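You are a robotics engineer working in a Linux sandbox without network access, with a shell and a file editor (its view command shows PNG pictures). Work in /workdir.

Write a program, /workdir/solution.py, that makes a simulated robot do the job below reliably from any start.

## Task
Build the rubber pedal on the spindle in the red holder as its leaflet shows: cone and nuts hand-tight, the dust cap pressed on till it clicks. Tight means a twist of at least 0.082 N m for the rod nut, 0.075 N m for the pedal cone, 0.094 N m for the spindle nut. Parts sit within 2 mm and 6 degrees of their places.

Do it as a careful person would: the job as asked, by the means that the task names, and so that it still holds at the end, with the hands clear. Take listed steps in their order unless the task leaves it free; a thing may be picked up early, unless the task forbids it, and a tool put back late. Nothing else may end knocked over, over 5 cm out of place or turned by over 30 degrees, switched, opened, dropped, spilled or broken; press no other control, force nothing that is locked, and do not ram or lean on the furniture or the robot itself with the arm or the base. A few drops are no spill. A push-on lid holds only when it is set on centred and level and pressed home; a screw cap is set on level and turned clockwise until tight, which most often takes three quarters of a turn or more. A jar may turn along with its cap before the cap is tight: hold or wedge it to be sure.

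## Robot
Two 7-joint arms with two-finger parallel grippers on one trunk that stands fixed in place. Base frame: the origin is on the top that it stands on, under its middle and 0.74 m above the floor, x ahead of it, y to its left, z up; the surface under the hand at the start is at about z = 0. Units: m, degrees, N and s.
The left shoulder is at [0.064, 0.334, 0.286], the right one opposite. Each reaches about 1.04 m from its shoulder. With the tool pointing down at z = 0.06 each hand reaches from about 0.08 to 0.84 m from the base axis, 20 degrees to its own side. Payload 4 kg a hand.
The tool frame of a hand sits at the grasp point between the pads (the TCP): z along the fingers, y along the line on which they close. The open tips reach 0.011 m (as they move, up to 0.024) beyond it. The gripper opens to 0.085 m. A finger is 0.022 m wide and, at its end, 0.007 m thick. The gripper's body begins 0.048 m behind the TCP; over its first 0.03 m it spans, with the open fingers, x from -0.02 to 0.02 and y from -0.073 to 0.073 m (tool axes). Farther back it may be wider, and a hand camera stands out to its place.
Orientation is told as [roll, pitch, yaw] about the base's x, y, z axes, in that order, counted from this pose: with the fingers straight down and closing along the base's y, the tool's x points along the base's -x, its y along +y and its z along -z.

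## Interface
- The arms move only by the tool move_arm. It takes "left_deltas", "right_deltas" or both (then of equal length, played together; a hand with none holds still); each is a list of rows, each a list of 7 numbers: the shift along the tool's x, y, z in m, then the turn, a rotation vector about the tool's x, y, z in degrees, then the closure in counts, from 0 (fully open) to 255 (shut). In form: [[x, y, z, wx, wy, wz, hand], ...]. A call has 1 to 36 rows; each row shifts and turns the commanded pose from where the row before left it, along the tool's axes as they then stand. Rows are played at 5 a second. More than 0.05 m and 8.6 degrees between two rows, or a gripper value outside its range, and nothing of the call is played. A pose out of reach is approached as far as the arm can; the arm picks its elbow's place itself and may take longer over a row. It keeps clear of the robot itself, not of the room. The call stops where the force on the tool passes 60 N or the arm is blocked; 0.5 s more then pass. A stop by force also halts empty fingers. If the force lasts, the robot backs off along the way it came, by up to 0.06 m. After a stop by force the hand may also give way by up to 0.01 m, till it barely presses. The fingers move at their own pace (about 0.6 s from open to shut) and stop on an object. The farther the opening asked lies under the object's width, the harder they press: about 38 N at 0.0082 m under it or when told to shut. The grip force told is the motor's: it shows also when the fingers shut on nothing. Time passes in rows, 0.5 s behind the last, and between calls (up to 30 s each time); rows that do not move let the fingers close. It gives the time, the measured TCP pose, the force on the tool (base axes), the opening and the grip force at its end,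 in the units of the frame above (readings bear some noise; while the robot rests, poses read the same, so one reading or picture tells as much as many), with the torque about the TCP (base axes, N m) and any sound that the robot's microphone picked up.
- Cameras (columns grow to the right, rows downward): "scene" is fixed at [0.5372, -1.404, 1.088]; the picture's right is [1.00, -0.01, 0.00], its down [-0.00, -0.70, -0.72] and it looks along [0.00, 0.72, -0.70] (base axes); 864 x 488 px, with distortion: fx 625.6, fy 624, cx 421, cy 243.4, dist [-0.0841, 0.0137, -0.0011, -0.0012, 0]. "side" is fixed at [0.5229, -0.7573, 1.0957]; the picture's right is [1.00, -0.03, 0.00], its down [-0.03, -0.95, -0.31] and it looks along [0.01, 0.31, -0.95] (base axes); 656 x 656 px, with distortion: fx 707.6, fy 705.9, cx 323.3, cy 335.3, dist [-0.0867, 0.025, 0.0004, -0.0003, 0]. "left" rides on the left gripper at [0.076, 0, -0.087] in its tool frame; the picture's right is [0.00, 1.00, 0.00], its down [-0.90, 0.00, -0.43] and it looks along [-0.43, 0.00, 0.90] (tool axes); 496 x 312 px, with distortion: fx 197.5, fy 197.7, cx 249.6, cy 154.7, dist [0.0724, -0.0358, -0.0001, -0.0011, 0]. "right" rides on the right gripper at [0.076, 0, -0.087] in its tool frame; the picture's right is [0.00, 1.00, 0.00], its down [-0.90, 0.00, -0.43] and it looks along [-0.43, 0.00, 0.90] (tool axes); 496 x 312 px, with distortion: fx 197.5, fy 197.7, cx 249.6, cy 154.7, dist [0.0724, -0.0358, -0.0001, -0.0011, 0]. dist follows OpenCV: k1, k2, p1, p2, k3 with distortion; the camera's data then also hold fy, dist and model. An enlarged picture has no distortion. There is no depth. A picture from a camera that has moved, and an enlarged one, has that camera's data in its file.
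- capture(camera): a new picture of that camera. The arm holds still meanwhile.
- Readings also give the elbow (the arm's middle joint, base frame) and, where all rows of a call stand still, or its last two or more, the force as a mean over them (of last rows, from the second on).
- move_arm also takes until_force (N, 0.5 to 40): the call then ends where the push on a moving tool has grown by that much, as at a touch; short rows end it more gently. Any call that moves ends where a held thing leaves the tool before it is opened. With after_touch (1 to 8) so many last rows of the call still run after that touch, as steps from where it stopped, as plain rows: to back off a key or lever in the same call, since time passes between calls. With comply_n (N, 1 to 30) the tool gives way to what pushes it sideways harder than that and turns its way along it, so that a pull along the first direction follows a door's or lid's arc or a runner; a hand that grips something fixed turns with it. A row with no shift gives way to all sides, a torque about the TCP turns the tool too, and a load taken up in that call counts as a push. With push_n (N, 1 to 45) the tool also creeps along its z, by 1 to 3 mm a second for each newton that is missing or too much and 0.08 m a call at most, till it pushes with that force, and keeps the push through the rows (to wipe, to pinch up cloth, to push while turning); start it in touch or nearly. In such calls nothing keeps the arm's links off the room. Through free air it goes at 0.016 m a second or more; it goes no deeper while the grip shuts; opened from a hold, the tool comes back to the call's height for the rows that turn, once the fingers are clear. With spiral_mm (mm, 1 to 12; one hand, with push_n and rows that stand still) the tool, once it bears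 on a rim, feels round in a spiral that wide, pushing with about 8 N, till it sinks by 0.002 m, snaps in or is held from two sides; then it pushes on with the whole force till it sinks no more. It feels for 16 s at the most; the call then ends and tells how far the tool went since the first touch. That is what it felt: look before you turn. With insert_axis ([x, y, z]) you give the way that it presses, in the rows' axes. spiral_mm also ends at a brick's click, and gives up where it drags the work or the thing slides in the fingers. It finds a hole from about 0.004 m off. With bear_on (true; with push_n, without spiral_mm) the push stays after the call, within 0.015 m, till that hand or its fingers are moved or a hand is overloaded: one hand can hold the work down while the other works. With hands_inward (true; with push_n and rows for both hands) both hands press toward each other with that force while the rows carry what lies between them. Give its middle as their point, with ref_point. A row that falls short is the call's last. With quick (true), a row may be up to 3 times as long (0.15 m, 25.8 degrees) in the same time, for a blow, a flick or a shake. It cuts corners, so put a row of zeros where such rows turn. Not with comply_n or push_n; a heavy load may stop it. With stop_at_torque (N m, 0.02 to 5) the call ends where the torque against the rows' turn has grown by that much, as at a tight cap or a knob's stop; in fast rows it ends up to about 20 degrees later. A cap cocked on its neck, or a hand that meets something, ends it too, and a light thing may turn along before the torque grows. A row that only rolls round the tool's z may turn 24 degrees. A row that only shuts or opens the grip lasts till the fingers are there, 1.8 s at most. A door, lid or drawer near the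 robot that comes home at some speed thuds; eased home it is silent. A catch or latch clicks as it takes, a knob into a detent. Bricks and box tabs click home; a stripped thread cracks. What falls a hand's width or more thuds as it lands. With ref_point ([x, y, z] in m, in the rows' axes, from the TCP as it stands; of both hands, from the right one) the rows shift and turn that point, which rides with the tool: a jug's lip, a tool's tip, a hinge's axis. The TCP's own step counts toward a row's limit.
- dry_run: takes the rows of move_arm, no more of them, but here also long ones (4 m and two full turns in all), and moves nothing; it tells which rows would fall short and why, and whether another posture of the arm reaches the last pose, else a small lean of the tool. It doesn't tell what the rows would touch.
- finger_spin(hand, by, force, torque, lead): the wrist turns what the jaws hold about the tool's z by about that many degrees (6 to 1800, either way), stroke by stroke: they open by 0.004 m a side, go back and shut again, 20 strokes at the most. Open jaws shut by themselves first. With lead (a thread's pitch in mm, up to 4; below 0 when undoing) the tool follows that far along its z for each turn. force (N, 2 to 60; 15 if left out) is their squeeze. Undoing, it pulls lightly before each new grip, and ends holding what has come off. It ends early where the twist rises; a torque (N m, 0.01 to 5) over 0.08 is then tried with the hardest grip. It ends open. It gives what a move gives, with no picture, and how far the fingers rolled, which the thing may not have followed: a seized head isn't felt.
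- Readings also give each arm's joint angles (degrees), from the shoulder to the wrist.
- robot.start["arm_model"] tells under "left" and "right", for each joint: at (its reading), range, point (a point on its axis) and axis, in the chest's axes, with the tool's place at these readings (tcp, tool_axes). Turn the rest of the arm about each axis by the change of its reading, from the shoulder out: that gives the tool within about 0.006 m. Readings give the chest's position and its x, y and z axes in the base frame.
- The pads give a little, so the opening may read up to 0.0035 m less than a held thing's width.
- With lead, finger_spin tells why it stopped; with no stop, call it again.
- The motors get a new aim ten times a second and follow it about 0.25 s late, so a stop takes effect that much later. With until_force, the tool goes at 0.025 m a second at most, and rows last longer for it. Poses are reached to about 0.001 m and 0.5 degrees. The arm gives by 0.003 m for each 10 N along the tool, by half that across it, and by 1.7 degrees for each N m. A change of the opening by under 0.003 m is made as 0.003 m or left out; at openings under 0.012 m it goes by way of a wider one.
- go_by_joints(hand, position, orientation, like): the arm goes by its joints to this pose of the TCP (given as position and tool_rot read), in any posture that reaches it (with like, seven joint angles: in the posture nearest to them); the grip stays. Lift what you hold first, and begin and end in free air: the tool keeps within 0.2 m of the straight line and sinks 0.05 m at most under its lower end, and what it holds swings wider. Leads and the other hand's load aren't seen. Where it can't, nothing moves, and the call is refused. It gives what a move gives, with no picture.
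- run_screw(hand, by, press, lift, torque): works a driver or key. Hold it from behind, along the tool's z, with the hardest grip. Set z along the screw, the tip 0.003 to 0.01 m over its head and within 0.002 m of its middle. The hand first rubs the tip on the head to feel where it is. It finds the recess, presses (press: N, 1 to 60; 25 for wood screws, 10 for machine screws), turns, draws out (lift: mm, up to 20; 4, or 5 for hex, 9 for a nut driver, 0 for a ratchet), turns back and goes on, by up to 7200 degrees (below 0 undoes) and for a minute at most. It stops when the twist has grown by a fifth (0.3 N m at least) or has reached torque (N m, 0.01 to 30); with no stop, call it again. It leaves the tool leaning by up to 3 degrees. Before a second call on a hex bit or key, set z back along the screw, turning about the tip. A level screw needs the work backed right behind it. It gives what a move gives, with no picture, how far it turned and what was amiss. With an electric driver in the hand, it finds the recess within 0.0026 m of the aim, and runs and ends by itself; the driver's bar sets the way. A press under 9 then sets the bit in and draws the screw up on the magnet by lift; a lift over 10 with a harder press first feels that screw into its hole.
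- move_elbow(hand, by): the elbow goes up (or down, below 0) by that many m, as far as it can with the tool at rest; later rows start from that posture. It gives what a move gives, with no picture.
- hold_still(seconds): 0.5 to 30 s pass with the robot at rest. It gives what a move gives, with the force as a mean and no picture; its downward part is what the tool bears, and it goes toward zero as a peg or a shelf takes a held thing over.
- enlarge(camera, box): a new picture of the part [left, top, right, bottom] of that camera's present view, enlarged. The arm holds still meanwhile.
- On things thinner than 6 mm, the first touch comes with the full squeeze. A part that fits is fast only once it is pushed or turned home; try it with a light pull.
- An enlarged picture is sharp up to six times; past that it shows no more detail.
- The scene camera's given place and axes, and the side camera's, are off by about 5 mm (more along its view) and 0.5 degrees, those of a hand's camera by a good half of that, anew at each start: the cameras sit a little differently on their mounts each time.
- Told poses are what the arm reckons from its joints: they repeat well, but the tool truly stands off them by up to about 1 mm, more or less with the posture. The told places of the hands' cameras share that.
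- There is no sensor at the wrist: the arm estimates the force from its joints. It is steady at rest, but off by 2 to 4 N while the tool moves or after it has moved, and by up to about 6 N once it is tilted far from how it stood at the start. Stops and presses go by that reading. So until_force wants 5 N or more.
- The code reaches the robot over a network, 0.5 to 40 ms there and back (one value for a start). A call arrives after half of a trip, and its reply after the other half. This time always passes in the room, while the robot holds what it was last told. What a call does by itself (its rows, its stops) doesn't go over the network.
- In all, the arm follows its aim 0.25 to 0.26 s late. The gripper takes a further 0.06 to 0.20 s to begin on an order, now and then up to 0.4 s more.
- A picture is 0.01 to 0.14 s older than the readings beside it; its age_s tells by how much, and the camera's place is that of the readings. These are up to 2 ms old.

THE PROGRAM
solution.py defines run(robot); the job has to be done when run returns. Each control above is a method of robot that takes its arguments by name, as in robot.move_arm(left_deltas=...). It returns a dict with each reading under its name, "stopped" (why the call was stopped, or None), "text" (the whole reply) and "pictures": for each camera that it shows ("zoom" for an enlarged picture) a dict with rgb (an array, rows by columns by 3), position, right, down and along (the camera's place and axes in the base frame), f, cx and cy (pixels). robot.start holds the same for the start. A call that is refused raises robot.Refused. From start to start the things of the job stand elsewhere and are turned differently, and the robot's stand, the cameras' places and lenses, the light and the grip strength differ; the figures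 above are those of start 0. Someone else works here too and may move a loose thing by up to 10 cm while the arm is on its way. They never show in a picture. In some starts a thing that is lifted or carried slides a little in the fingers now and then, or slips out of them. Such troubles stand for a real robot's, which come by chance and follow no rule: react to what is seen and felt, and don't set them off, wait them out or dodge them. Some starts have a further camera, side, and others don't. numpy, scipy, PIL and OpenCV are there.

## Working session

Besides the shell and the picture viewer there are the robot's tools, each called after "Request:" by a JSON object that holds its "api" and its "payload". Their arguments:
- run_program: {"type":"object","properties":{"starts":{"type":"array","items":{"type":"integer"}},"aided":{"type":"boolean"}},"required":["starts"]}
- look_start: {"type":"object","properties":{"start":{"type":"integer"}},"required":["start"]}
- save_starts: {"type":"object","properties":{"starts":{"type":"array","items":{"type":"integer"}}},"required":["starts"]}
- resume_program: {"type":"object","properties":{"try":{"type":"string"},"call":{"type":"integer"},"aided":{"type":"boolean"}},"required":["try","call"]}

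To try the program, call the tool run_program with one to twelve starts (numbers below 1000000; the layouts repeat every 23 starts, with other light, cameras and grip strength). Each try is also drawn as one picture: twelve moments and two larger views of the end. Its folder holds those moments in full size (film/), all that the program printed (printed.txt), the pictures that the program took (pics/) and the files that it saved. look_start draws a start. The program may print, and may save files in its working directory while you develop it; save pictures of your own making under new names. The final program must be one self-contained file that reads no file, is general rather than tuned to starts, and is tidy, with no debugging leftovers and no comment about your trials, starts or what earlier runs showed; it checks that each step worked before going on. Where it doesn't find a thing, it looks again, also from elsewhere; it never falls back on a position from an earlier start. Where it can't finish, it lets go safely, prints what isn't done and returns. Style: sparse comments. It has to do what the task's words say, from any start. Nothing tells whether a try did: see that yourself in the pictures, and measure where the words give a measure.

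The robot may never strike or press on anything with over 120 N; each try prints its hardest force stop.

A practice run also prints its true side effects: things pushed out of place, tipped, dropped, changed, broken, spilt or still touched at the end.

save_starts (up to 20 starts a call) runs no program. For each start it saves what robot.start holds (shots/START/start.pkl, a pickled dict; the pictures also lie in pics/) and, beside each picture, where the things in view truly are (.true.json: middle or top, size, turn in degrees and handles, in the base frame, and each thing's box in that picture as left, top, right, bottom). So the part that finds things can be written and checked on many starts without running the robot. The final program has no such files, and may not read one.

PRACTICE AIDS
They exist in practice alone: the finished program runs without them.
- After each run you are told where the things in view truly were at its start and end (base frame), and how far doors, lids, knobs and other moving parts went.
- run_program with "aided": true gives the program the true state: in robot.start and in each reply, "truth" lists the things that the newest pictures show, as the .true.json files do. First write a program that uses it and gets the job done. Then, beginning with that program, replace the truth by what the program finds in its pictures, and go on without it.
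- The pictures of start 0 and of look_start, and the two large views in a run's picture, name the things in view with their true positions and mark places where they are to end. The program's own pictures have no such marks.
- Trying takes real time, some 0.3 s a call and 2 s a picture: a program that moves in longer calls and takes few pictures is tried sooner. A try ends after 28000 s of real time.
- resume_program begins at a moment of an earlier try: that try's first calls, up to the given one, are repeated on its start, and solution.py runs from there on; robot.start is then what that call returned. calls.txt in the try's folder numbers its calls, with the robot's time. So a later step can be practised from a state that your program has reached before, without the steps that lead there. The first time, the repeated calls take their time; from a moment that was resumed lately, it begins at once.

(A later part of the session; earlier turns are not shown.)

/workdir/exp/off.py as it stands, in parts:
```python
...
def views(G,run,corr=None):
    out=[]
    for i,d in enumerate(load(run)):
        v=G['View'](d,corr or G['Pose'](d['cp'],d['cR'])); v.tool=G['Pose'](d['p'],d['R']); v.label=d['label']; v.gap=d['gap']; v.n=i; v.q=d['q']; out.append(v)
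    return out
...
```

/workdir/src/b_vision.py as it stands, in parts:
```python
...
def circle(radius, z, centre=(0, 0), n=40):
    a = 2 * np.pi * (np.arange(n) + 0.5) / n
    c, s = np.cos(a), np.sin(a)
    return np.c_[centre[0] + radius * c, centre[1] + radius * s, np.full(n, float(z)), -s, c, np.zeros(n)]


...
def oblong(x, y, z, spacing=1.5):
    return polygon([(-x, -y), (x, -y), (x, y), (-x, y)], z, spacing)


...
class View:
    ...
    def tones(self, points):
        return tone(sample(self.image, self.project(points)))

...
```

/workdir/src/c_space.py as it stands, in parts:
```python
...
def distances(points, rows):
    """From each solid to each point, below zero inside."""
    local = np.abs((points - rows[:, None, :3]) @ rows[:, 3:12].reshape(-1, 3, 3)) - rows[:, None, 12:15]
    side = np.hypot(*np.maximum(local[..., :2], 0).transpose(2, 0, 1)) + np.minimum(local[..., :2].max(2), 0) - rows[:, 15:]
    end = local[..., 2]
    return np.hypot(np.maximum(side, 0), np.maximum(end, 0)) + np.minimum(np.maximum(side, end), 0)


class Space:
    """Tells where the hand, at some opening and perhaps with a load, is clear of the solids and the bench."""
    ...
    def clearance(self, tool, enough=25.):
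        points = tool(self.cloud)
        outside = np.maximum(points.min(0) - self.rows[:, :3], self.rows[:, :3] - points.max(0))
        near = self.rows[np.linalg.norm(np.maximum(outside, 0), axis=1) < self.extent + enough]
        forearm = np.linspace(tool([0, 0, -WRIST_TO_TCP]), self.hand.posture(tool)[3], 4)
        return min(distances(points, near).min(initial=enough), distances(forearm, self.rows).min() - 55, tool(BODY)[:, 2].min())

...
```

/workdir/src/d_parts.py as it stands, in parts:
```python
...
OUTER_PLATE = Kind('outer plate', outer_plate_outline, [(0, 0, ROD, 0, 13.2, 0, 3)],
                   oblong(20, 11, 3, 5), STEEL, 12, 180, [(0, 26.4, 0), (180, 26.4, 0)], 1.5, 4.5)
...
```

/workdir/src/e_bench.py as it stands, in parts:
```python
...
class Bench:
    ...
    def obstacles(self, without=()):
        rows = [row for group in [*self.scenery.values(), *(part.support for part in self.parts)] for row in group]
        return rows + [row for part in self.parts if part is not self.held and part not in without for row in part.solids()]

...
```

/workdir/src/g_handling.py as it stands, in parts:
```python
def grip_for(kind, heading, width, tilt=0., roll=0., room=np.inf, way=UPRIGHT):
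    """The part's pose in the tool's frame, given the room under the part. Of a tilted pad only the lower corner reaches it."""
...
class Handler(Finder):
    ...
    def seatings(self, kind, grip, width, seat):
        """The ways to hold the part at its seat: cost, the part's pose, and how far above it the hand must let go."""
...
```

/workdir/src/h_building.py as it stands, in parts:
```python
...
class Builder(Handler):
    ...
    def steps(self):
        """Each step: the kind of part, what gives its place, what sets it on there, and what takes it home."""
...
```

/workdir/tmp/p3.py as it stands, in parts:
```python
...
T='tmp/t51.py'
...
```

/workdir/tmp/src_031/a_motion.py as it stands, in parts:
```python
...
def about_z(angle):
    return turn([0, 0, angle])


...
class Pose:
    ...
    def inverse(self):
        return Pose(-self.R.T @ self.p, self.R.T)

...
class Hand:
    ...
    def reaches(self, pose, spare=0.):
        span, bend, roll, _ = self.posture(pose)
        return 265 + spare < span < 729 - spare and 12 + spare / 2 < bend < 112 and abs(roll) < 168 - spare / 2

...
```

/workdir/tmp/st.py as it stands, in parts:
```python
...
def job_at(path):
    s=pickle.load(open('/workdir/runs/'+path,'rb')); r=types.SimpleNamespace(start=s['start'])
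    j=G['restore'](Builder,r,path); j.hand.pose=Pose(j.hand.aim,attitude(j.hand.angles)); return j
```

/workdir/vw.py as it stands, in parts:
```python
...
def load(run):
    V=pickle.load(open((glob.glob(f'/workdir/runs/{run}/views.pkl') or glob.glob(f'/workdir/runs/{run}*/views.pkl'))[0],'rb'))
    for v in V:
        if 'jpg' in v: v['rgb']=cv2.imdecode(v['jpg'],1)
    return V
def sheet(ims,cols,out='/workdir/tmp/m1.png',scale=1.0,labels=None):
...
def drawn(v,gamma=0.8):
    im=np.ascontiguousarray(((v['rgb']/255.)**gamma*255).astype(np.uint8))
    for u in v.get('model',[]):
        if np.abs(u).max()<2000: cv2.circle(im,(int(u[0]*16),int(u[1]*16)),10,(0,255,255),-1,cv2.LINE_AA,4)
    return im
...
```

View /workdir/tmp/m1.png

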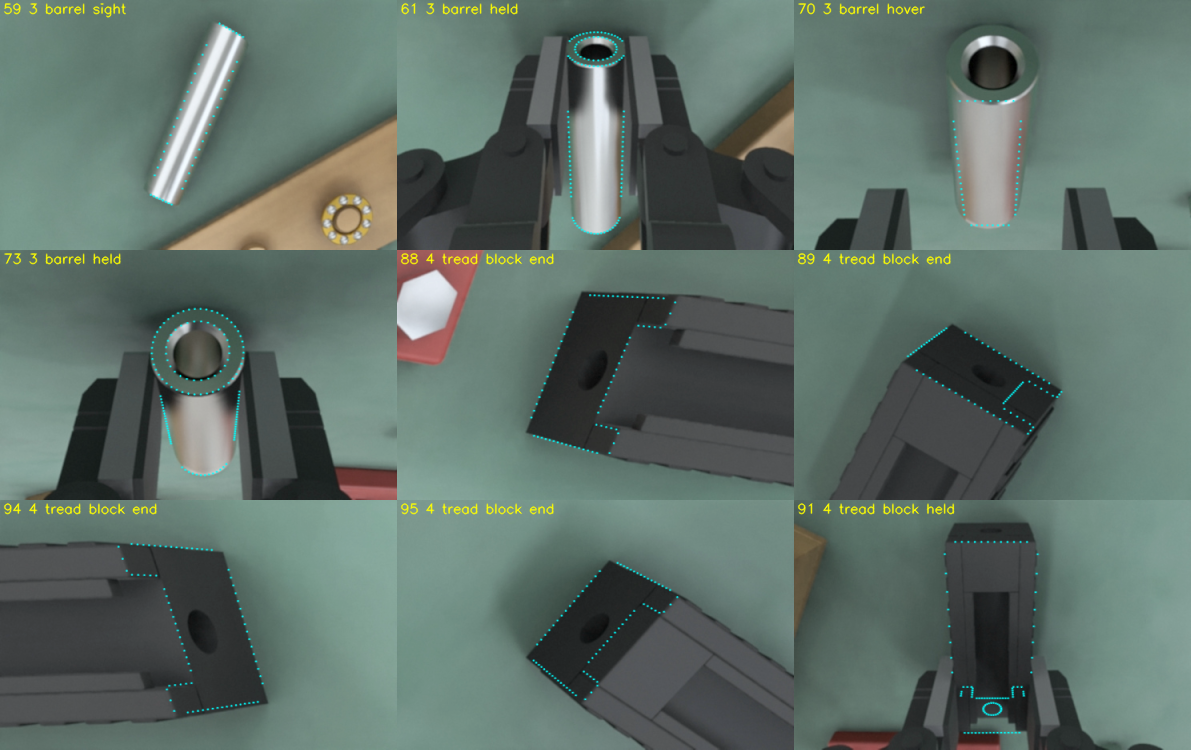

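```bash
cd /workdir && ls runs/032_start2 | tr '\n' ' ' | cut -c1-600; echo; sed -n '226,234p;1036,1042p' runs/032_start2/calls.txt | cut -c1-260; grep -v "inspect2\|SAVED\|likeness\|sink" runs/032_start10/log.txt | sed -n '/STEP 3/,$p' | head -14 | cut -c1-150; grep -v "inspect2\|SAVED\|likeness\|sink\| at \| gap " runs/032_start14/log.txt | sed -n '/STEP 3/,$p' | sed 's/| true.*tilt/tilt/' | head -75 | cut -c1-130
```

```text
calls.txt extra.pkl film film.png log.txt pics printed.txt snap_3_193.png snap_3_231.png snap_3_283.png snap_4_338.png snap_4_458.png snap_4_661.png snap_4_813.png snap_5_914.png snap_6_1039.png snap_6_987.png snap_7_1116.png snap_8_1202.png snap_8_1231.png snap_8_1237.png snap_8_1243.png snap_8_1249.png snap_8_1255.png solution.py state_0.pkl state_1.pkl state_2.pkl state_3.pkl state_4.pkl state_5.pkl state_6.pkl state_7.pkl state_8.pkl state_end.pkl views.pkl 

226 287.8 s move_arm
227 289.3 s move_arm
228 291.4 s move_arm
229 292.4 s move_arm
230 292.4 s enlarge
231 294.1 s move_arm
232 294.1 s enlarge
233 295.1 s hold_still
234 296.0 s move_arm
1036 1509.1 s move_arm
1037 1510.4 s move_arm
1038 1510.4 s enlarge
1039 1512.4 s move_arm
1040 1512.4 s enlarge
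1041 1513.4 s hold_still
1042 1514.3 s move_arm
[169] === STEP 3 barrel
[171] sight barrel [507.84 -87.1   -0.07] 45.39 0.57 0.95 #52
[171] grip barrel 0.18 [30.39 -0.   -0.  ] 16.60 room 25.00 slant 0.00
[174] hover [0.32 0.28 0.04] 0.63 #53
[174] both [507.85 -87.08  -0.54] 45.39 0.64
[177] at [-0.16 -0.42  0.6 ]
[178] gap 16.70 21.00 [0.9 0.5 2.2]
[179] held [ 0.14 -0.09  0.  ] [-0.37  0.01  0.01] 0.76 16.70 | true [-0.91 -0.42  0.7 ] tilt 0 dyaw -0.0 #54
[181] held [-0.1  -0.01 -0.01] [-0.11 -0.28  0.  ] 0.78 16.70 | true [-0.77  0.51  0.98] tilt 0 dyaw -0.0 #55
[186] DROP barrel [137.41 -51.86   0.  ] 3.50
[186] TROUBLE 3 induced drop
[187]   WORLD pedal barrel [1085. -342.    9.] holder [320.  284.    9.1] yaw 15.00 tilt 90
[262] found barrel Fallen 16.60 [ 847.22 -274.03   -0.07] 135.05 0.46
[264] sight barrel [ 851.76 -269.54   -0.07] 136.79 0.70 0.04 #66
[173] === STEP 3 barrel
[175] sight barrel [ 475.21 -112.26   -0.77] -45.14 0.74 1.00 #51
[175] grip barrel 0.20 [29.86  0.   -0.  ] 16.60 room 25.00 slant 0.00
[178] hover [-0.26  0.44  0.08] 0.57 #52
[178] both [ 475.01 -112.18   -0.7 ] -45.14 0.58
[182] held [-0.17 -0.17  0.  ] [-0.23  0.13  0.  ] 0.73 16.70 tilt 0 dyaw 0.1 #53
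[184] held [-0.04  0.01  0.06] [-0.13  0.13  0.  ] 0.97 16.70 tilt 0 dyaw 0.1 #54
[188] DROP barrel [-115.5   -11.42    0.  ] 17.54
[188] TROUBLE 3 induced drop
[189]   WORLD pedal barrel [ 556. -209.    9.] holder [-148.6    4.7    9.8] yaw 19.00 tilt 90
[214] found barrel Fallen 16.60 [ 555.91 -208.17   -0.77] 108.64 0.87
[216] sight barrel [ 557.05 -208.1    -0.78] 108.48 0.65 0.89 #58
[216] grip barrel 19.70 [108.48 -35.     0.  ] 16.60 room 25.00 slant 55.00
[219] hover [-0.87  0.64  0.  ] 0.42 #59
[219] both [ 557.06 -208.07   -1.09] 108.46 0.55
[222] held [-0.99 -0.21 -1.41] [0.58 0.22 0.78] 0.79 16.70 tilt 90 dyaw -0.3 #60
[224] held [ 0.03  0.05 -0.04] [0.1  0.12 0.13] 0.76 16.70 tilt 90 dyaw -0.3 #61
[224] seat [-43.65  54.55  -2.05] 0
[228] target [-0.4  -0.48 -0.  ] 0.00 0.70 #62
[230] held [ 0.02 -0.    0.07] [-0.09 -0.12 -0.13] 0.71 16.70 tilt 0 dyaw 0.3 #63
[236] held [-0.02  0.01  0.07] [-0.05 -0.05 -0.08] 0.68 16.70 tilt 1 dyaw 0.2 #64
[236] settled [ -0.27  -0.35 103.13]
[249] inspect barrel [0.35 0.52 0.66] 0.00 0.63 #65
[250]   WORLD pedal barrel [ 658. -318.   74.] holder [ 0.6  0.1 74.8] yaw 164.00 tilt 0
[250] === STEP 4 tread block
[252] sight tread block [ 452.3  -230.64   -0.72] 93.18 0.86 0.90 #67
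[252] grip tread block 6.91 [93.18 -0.    0.  ] 24 room 25.00 slant 0.00
[255] hover [ 0.05 -0.05  0.02] 0.80 #68
[255] both [ 452.33 -230.64   -0.61] 93.17 0.81
[259] held [-0.21 -0.14  0.  ] [-0.05 -0.06 -0.01] 0.76 24.10 tilt 0 dyaw -0.2 #69
[261] held [-0.07  0.01  0.06] [-0.03 -0.02 -0.08] 0.80 24.10 tilt 0 dyaw -0.3 #70
[266] DROP tread block [-216.1    18.41    0.  ] 65.99
[266] TROUBLE 4 induced drop
[267]   WORLD tread block [ 491. -137.   13.] holder [-245.5    9.5   13.8] yaw -61.00 tilt 90
[292] found tread block Fallen 24.50 [ 491.96 -136.19   -0.77] 119.62 0.79
[294] sight tread block [ 491.17 -136.49   -0.75] 119.19 0.70 0.89 #74
[296] end 0.68 [0.34, 0.45, 0.68, 0.49] [-1.2   0.21  0.05] #75
[298] end 0.61 [0.44, 0.36, 0.61, 0.36] [-1.29  0.2   0.05] #76
[298] grip tread block 19.47 [119.19 -35.    -0.  ] 24.50 room 25.00 slant 55.00
[301] hover [ 0.29 -1.85  0.1 ] 0.53 #77
[301] both [ 491.67 -137.46   -0.41] 119.16 0.52
[305] held [-0.07 -0.37 -0.1 ] [ 0.03 -0.17  0.15] 0.34 24.10 tilt 90 dyaw -89.7 #78
[307] held [0.06 0.06 0.06] [ 0.   -0.15  0.15] 0.36 24.10 tilt 90 dyaw -93.6 #79
[307] aside [-140.   40.    0.] -90.00 [-89.55  55.22  -0.47]
[312] STOPPED move_arm stopped in row 16 (right hand): the force on the tool changed by as much as was asked; the commanded pose n
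[316] sight tread block [ 586.04 -189.94   -0.72] 89.71 0.92 0.90 #80
[316] grip tread block 6.71 [89.71 -0.   -0.  ] 24 room 25.00 slant 0.00
[320] hover [-0.08 -0.04 -0.03] 0.79 #81
[320] both [ 585.96 -189.94   -0.7 ] 89.59 0.79
[326] held [-0.53 -0.25  0.  ] [ 0.03 -0.02 -0.04] 0.84 24.10 tilt 0 dyaw 0.3 #82
[328] held [-0.07  0.    0.04] [ 0.01  0.03 -0.03] 0.85 24.10 tilt 0 dyaw 0.3 #83
[328] seat [-45.39  -0.2    0.26] 0
[330] target [-0.08 -0.01 -0.01] 0.00 0.95 #84
[332] held [-0.02  0.05  0.07] [ 0.   -0.01  0.14] 0.69 24.10 tilt 0 dyaw 0.5 #85
[335] held [-0.04  0.01  0.05] [0.02 0.02 0.12] 0.69 24.10 tilt 1 dyaw 0.1 #86
[335] settled [-0.04 -0.37 85.21]
[346] inspect tread block [ 0.02 -0.34  0.95] 0.20 0.73 #87
[347]   WORLD tread block [ 679. -339.   74.] holder [30.3  0.2 74.8] yaw -45.00 tilt 0
[347] === STEP 5 tread block
[349] sight tread block [ 505.11 -304.82   -0.68] -66.67 0.83 0.90 #89
[349] grip tread block 8.73 [113.33   0.     0.  ] 24 room 25.00 slant 0.00
[352] hover [-0.02  0.49  0.09] 0.74 #90
[352] both [ 505.32 -304.65   -1.17] -67.18 0.72
[356] held [-1.07 -0.05 -0.  ] [ 0.11  0.12 -0.06] 0.82 24.50 tilt 0 dyaw -0.4 #91
[358] held [ 0.02 -0.01 -0.01] [0.06 0.21 0.22] 0.90 24.50 tilt 0 dyaw -0.2 #92
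[364] DROP tread block [-192.61   57.11    0.  ] 68.99
[364] TROUBLE 5 induced drop
[365]   WORLD tread block [ 512. -148.   13.] holder [-222.9   16.6   13.8] yaw 8.00 tilt 90
[370] TROUBLE 5 there is no free way for the hand
[376] TROUBLE 5 there is no free way for the hand
[382] TROUBLE 5 there is no free way for the hand
[388] TROUBLE 5 there is no free way for the hand
[394] TROUBLE 5 there is no free way for the hand
[395] GAVE UP 5 there is no free way for the hand
```

```bash
cd /workdir && cat > tmp/t55.py <<'E'
from tmp.st import *
import sys
from vw import drawn
ims=[];lab=[]
for run in sys.argv[1:]:
    V=views(G,run); R=load(run)
    for i,v in enumerate(V):
        if v.label.endswith('block end'):
            pose=Pose(*R[i]['pose']); out=[]
            k=int(np.argmax([(pose.R@about_z(a))[2,0]*-1 for a in range(0,360,90)]))
            pose=pose@Pose([0,0,0],about_z(90*k))
            for a in range(0,360,90):
                q=pose@Pose([0,0,0],about_z(a))
                notch,face=(np.median(v.tones(q(m[:,:3])),0) for m in (oblong(1.5,4,66)+[9.5,0,0,0,0,0],circle(5,66)))
                out.append(np.linalg.norm(notch-face))
            print(run,i,np.round(out,2)); ims.append(drawn(R[i])); lab.append(f'{i} {np.round(out,2)}')
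sheet(ims[-12:],4,scale=0.6,labels=lab[-12:])
E
./py tmp/t55.py 032_start2 032_start14 | tail -36 | awk 'NR<9||NR>28'; cat > tmp/t56.py <<'E'
from tmp.st import *
j=job_at('032_start2/state_end.pkl'); part=[p for p in j.parts if p.kind is OUTER_PLATE][0]; pl=j.steps()[8][1]()
print(j.holder.inverse()(part.pose.p),part.pose.yaw)
for h in (0,180):
  for tilt in (0,10,20,30):
    g=grip_for(OUTER_PLATE,h,26.4,tilt,0,0); T=part.pose@g.inverse(); sp=Space(j.hand,j.obstacles([part]),37.4)
    rows=sp.rows; d=distances(T(sp.cloud),rows).min(1); print(h,tilt,j.hand.reaches(T),round(sp.clearance(T),1),j.holder.inverse()(rows[d.argmin(),:3]).round(),rows[d.argmin(),12:],[(round(c),a) for c,_,a in j.seatings(OUTER_PLATE,g,26.4,pl.seat)])
E
./py tmp/t56.py
```

```text
032_start2 106 [0.05 0.04 0.37 0.09]
032_start2 107 [0.08 0.   0.07 0.  ]
032_start2 112 [0.08 0.03 0.36 0.08]
032_start2 113 [0.06 0.01 0.09 0.02]
032_start2 127 [0.03 0.04 0.07 0.02]
032_start2 128 [0.06 0.05 0.37 0.08]
032_start2 133 [0.06 0.   0.07 0.01]
032_start2 134 [0.07 0.03 0.37 0.08]
032_start2 199 [0.07 0.01 0.06 0.01]
032_start2 200 [0.06 0.02 0.38 0.08]
032_start2 205 [0.06 0.   0.07 0.02]
032_start2 206 [0.1  0.02 0.37 0.08]
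032_start2 211 [0.05 0.01 0.05 0.01]
032_start2 212 [0.08 0.06 0.57 0.1 ]
032_start14 75 [0.1  0.02 0.6  0.  ]
032_start14 76 [0.08 0.02 0.05 0.03]
[-131.69  138.82    0.54] 135.85714299244023
0 0 True -4.0 [ -7. 230. 130.] [211.   4. 150.   0.] [(3, 0), (13, 0)]
0 10 True -4.1 [ -7. 232.   4.] [211.    72.     4.44   0.  ] [(4, 0), (17, 0)]
0 20 True -4.4 [ -7. 244.  25.] [211.   60.   25.2   0. ] [(5, 0), (25, 0)]
0 30 True -5.0 [ -7. 244.  25.] [211.   60.   25.2   0. ] [(6, 0)]
180 0 True -4.0 [ -7. 230. 130.] [211.   4. 150.   0.] [(3, 0), (13, 0)]
180 10 True -4.1 [ -7. 232.   4.] [211.    72.     4.44   0.  ] [(4, 0), (17, 0)]
180 20 True -4.2 [ -7. 232.   4.] [211.    72.     4.44   0.  ] [(5, 0), (25, 0)]
180 30 True -4.4 [ -7. 232.   4.] [211.    72.     4.44   0.  ] [(6, 0)]
```

View /workdir/runs/032_start2/snap_8_1231.png

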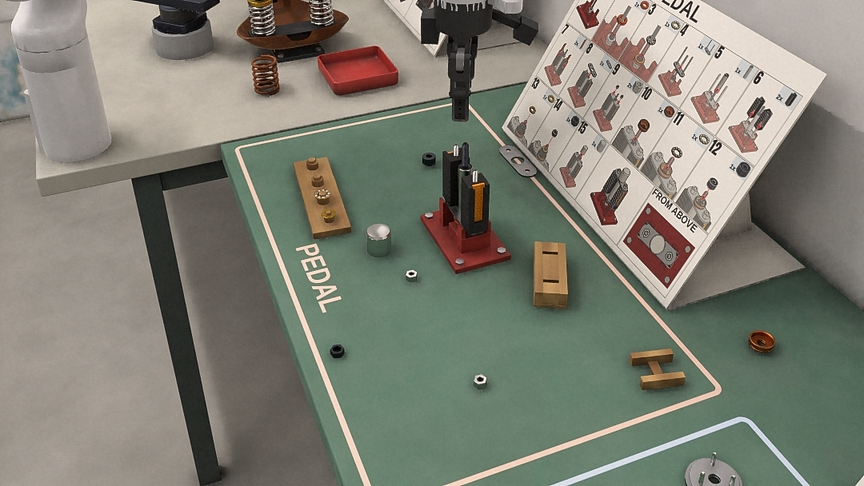

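```bash
cd /workdir && cat runs/030_start{12,13,16,17,18,19,6,2,5,14}/log.txt runs/026_*/log.txt | grep "\] sight" | sed -E 's/^\[[0-9]+\] sight ([a-z ]+) \[.*\] [-0-9.]+ ([0-9.]+) ([0-9.]+) .*/\1,\2,\3/' | python3 -c "
import sys,collections,numpy as np
D=collections.defaultdict(list)
for l in sys.stdin:
    a=l.strip().split(',')
    if len(a)==3: D[a[0]].append((float(a[1]),float(a[2])))
for k,v in D.items():
    v=np.array(v); v=v[v[:,0]>0.38]; print(k,len(v),'share',np.sort(v[:,0])[:3],'like',np.sort(v[:,1])[:3])"; grep -m1 "changed by as much" runs/032_start2/log.txt; grep -h "found" runs/030_start{12,13,16,17,18,19,6}/log.txt | awk '{print $NF}' | sort -n | head -12 | tr '\n' ' '
```

```text
dust seal 20 share [0.89 0.92 0.93] like [0.88 0.88 0.92]
ball race 32 share [0.5  0.54 0.57] like [0.3  0.31 0.31]
inner plate 20 share [0.8  0.9  0.91] like [0.94 0.95 0.95]
barrel 18 share [0.45 0.55 0.57] like [0.74 0.86 0.89]
tread block 39 share [0.55 0.56 0.74] like [0.81 0.83 0.83]
reflector 36 share [0.47 0.5  0.5 ] like [0.1  0.15 0.16]
outer plate 17 share [0.93 0.93 0.94] like [0.88 0.94 0.95]
rod nut 39 share [0.52 0.54 0.57] like [0.63 0.64 0.66]
race cup 19 share [0.7  0.72 0.72] like [0.57 0.61 0.63]
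cone 13 share [0.67 0.68 0.8 ] like [0.92 0.92 0.93]
brass washer 18 share [0.88 0.96 0.99] like [0.82 0.88 0.88]
spindle nut 12 share [1. 1. 1.] like [0.83 0.9  0.92]
dust cap 13 share [0.97 1.   1.  ] like [0.68 0.75 0.91]
[406] STOPPED move_arm stopped in row 16 (right hand): the force on the tool changed by as much as was asked; the commanded pose now lies on the row's line, as far along as the tool got
0.41 0.47 0.49 0.50 0.52 0.53 0.54 0.55 0.56 0.56 0.58 0.58 
```

```bash
cd /workdir && wc -l src/*.py exp/*.py && cat dv.sh && cat src/a_motion.py
```

```text
   223 src/a_motion.py
   232 src/b_vision.py
   108 src/c_space.py
   184 src/d_parts.py
   162 src/e_bench.py
   143 src/f_finding.py
   337 src/g_handling.py
   265 src/h_building.py
    12 src/i_run.py
    86 exp/base.py
    91 exp/dev.py
    29 exp/drop.py
    17 exp/e1.py
    35 exp/e10.py
    45 exp/e11.py
    16 exp/e12.py
    17 exp/e13.py
    12 exp/e14.py
    17 exp/e15.py
    46 exp/e16.py
    24 exp/e2.py
    31 exp/e3.py
    37 exp/e4.py
    20 exp/e5.py
    37 exp/e6.py
    18 exp/e7.py
    29 exp/e8.py
    64 exp/e9.py
    63 exp/fit.py
    13 exp/full.py
    20 exp/off.py
  2433 total
#!/bin/bash
cat src/*.py exp/dev.py exp/$1.py > /workdir/solution.py; python3 -m py_compile solution.py
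"""Builds the rubber pedal on the spindle in the red holder, in the order of its leaflet.

Lengths are in mm and angles in degrees. The right hand does the work and finds everything with its own camera.
A hand's attitude is (heading, tilt, roll): the heading points to the camera's side, the tilt leans the fingers that way.
"""
import contextlib
import itertools

import cv2
import numpy as np
from scipy.optimize import least_squares
from scipy.spatial.transform import Rotation

UP = np.array([0., 0., 1.])
FLIP = np.diag([1., -1., -1.])
UPPER_ARM, FOREARM, WRIST_TO_TCP = 420.8, 314.3, 309.5


class Trouble(Exception):
    """A step went wrong in a way that another try may mend."""


def vec(*values):
    return np.array(values, float)


def lattice(*axes):
    return np.array(list(itertools.product(*axes)), float)


def steps(half, step):
    return np.arange(-int(half / step), int(half / step) + 1) * step


def wrap(angle, period=360.):
    return (angle + period / 2) % period - period / 2


def turn(rotvec):
    return Rotation.from_rotvec(rotvec, degrees=True).as_matrix()


def about_z(angle):
    return turn([0, 0, angle])


def toward(angle):
    return about_z(angle)[:, 0]


def bearing(v):
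    return np.degrees(np.arctan2(v[1], v[0]))


def angle_of(R):
    return np.degrees(Rotation.from_matrix(R).magnitude())


def attitude(angles):
    return Rotation.from_euler('ZYX', np.asarray(angles, float) * [1, -1, 1], degrees=True).as_matrix() @ FLIP


def angles_of(R):
    return Rotation.from_matrix(R @ FLIP).as_euler('ZYX', degrees=True) * [1, -1, 1]


def tip_reach(gap):
    """How far the fingertips stand beyond the TCP at this opening."""
    return np.sqrt(57.5 ** 2 - (gap / 2 - 5.65) ** 2) - 33


def closure(gap):
    return int(round(np.interp(gap, [0, 11.2, 25.3, 52, 85.3], [252, 220, 180, 100, 0])))


class Pose:
    def __init__(self, p, R=np.eye(3)):
        self.p, self.R = np.array(p, float), R

    def __call__(self, points):
        return np.asarray(points, float) @ self.R.T + self.p

    def __matmul__(self, other):
        return Pose(self(other.p), self.R @ other.R)

    def inverse(self):
        return Pose(-self.R.T @ self.p, self.R.T)

    def moved(self, shift):
        return Pose(self.p + shift, self.R)

    def turned(self, rotvec, centre):
        return Pose(centre + turn(rotvec) @ (self.p - centre), turn(rotvec) @ self.R)

    @property
    def yaw(self):
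        return bearing(self.R[:, 0])

    @property
    def lean(self):
        return np.degrees(np.arccos(np.clip(self.R[2, 2], -1, 1)))


class Hand:
    def __init__(self, robot, side):
        self.robot, self.side, self.count, self.heard = robot, side, 0, ''
        self.shoulder = 1000 * (vec(*robot.start['chest position']) + robot.start['arm_model'][side]['point'][1])
        self.read(robot.start)
        self.sync()

    def read(self, reply):
        def get(name):
            return np.array(reply[f'{self.side}_{name}'], float)
        R = Rotation.from_euler('xyz', get('tool_rot'), degrees=True).as_matrix() @ np.diag([-1., 1., -1.])
        self.pose = Pose(1000 * get('position'), R)
        self.joints, self.force, self.elbow = get('joint angles'), get('ft_force'), 1000 * get('elbow')
        self.gap, self.squeeze = 1000 * float(get('finger_gap')), float(get('grasp_force'))
        self.heard += str(reply.get('heard') or '')
        return reply

    def sync(self):
        """Takes the measured pose for the commanded one."""
        self.aim, self.angles = self.pose.p.copy(), angles_of(self.pose.R)
        q = self.joints
        near = bearing(self.aim - self.shoulder) + q[6] + q[4] * np.cos(np.radians(q[5]))
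        self.angles[0] = near + wrap(self.angles[0] - near)

    def unwound(self, pose):
        angles = angles_of(pose.R)
        ahead = bearing(pose.p - self.shoulder)
        angles[0] = ahead + wrap(angles[0] - ahead)
        return angles

    def posture(self, pose):
        """Wrist distance, wrist bend, wrist roll and elbow place with the elbow up."""
        z = pose.R[:, 2]
        wrist = pose.p - WRIST_TO_TCP * z
        span = np.linalg.norm(wrist - self.shoulder)
        out = (wrist - self.shoulder) / span
        side = np.cross(UP, out)
        along = min((span ** 2 + UPPER_ARM ** 2 - FOREARM ** 2) / (2 * span), UPPER_ARM)
        elbow = self.shoulder + along * out + np.sqrt(UPPER_ARM ** 2 - along ** 2) * np.cross(out, side) / np.linalg.norm(side)
        forearm = (wrist - elbow) / np.linalg.norm(wrist - elbow)
        hinge = np.cross(forearm, z)
        bend = np.degrees(np.arctan2(np.linalg.norm(hinge), forearm @ z))
        roll = np.degrees(np.arctan2(np.cross(hinge, pose.R[:, 1]) @ z, -hinge @ pose.R[:, 1]))
        return span, bend, roll, elbow

    def reaches(self, pose, spare=0.):
        span, bend, roll, _ = self.posture(pose)
        return 265 + spare < span < 729 - spare and 12 + spare / 2 < bend < 112 and abs(roll) < 168 - spare / 2

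    def rows(self, p, angles, step):
        shift, swing = p - self.aim, angles - self.angles
        n = int(max(1, np.ceil(np.linalg.norm(shift) / step), np.ceil(np.linalg.norm(swing) / 7.5)))
        rows, R = [], attitude(self.angles)
        for i in range(1, n + 1):
            after = attitude(self.angles + swing * i / n)
            spin = Rotation.from_matrix(R.T @ after).as_rotvec(degrees=True)
            rows.append([*(R.T @ shift / n / 1000).tolist(), *spin.tolist(), self.count])
            R = after
        self.aim, self.angles = np.array(p, float), np.array(angles, float)
        return rows

    def rest(self, n):
        return [[0, 0, 0, 0, 0, 0, self.count]] * n

    def play(self, rows, **options):
        """Plays the rows; returns why they were stopped, if they were."""
        for i in range(0, len(rows), 36):
            reply = self.read(self.robot.move_arm(**{f'{self.side}_deltas': rows[i:i + 36]}, **options))
            if reply['stopped']:
                self.sync()
                return reply['stopped']
        return None

    def off_aim(self):
        return np.linalg.norm(self.pose.p - self.aim) > 2.5 or angle_of(self.pose.R.T @ attitude(self.angles)) > 0.9

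    def move(self, *poses, step=35.):
        """Goes through the poses in free air."""
        for _ in range(3):
            stopped = self.play([row for pose in poses for row in self.rows(pose.p, self.unwound(pose), step) + self.rest(1)])
            if stopped:
                raise Trouble(f'a move was stopped: {stopped}')
            if not self.off_aim():
                return
            self.sync()
            self.raise_elbow(5)
            poses = poses[-1:]
        raise Trouble('a pose is out of reach')

    def settle(self, goal, point=(0, 0, 0), slack=np.diag([0.45, 0.45, 1.2]), tries=5):
        """Brings a point of the tool to its goal. The arm ignores tiny steps, so each one goes by way of a small hop."""
        for attempt in range(tries):
            miss, swing = goal(point) - self.pose(point), wrap(angles_of(goal.R) - angles_of(self.pose.R))
            if np.linalg.norm(np.linalg.solve(slack, miss)) < 1 and np.abs(swing).max() < 0.8:
                return
            gain = 1 / (1 + attempt / 3)
            p, angles = self.aim + gain * (goal.p - self.pose.p), self.angles + gain * swing
            if self.play(self.rows(p + 3 * UP, angles, 20) + self.rest(1) + self.rows(p, angles, 1.5) + self.rest(1)):
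                raise Trouble('the hand met something')

    def shift(self, by, step=10., **options):
        return self.play(self.rows(self.aim + by, self.angles, step) + self.rest(not options), **options)

    def wait(self):
        self.read(self.robot.hold_still(seconds=0.5))

    def raise_elbow(self, sag=25.):
        if self.posture(self.pose)[3][2] - self.elbow[2] > sag:
            self.read(self.robot.move_elbow(hand=self.side, by=0.3))

    def unflip(self):
        """Takes the arm by its joints, from its present pose to the same one with the shoulder facing ahead."""
        orientation = Rotation.from_matrix(self.pose.R @ np.diag([-1., 1., -1.])).as_euler('xyz', degrees=True)
        self.read(self.robot.go_by_joints(hand=self.side, position=(self.pose.p / 1000).tolist(),
                                          orientation=orientation.tolist(), like=[0, 0, 0, 90, 0, 90, 0]))
        self.sync()

    def grip(self, gap):
        self.count = closure(gap) if gap > 0 else 255
        self.play(self.rest(1))
```

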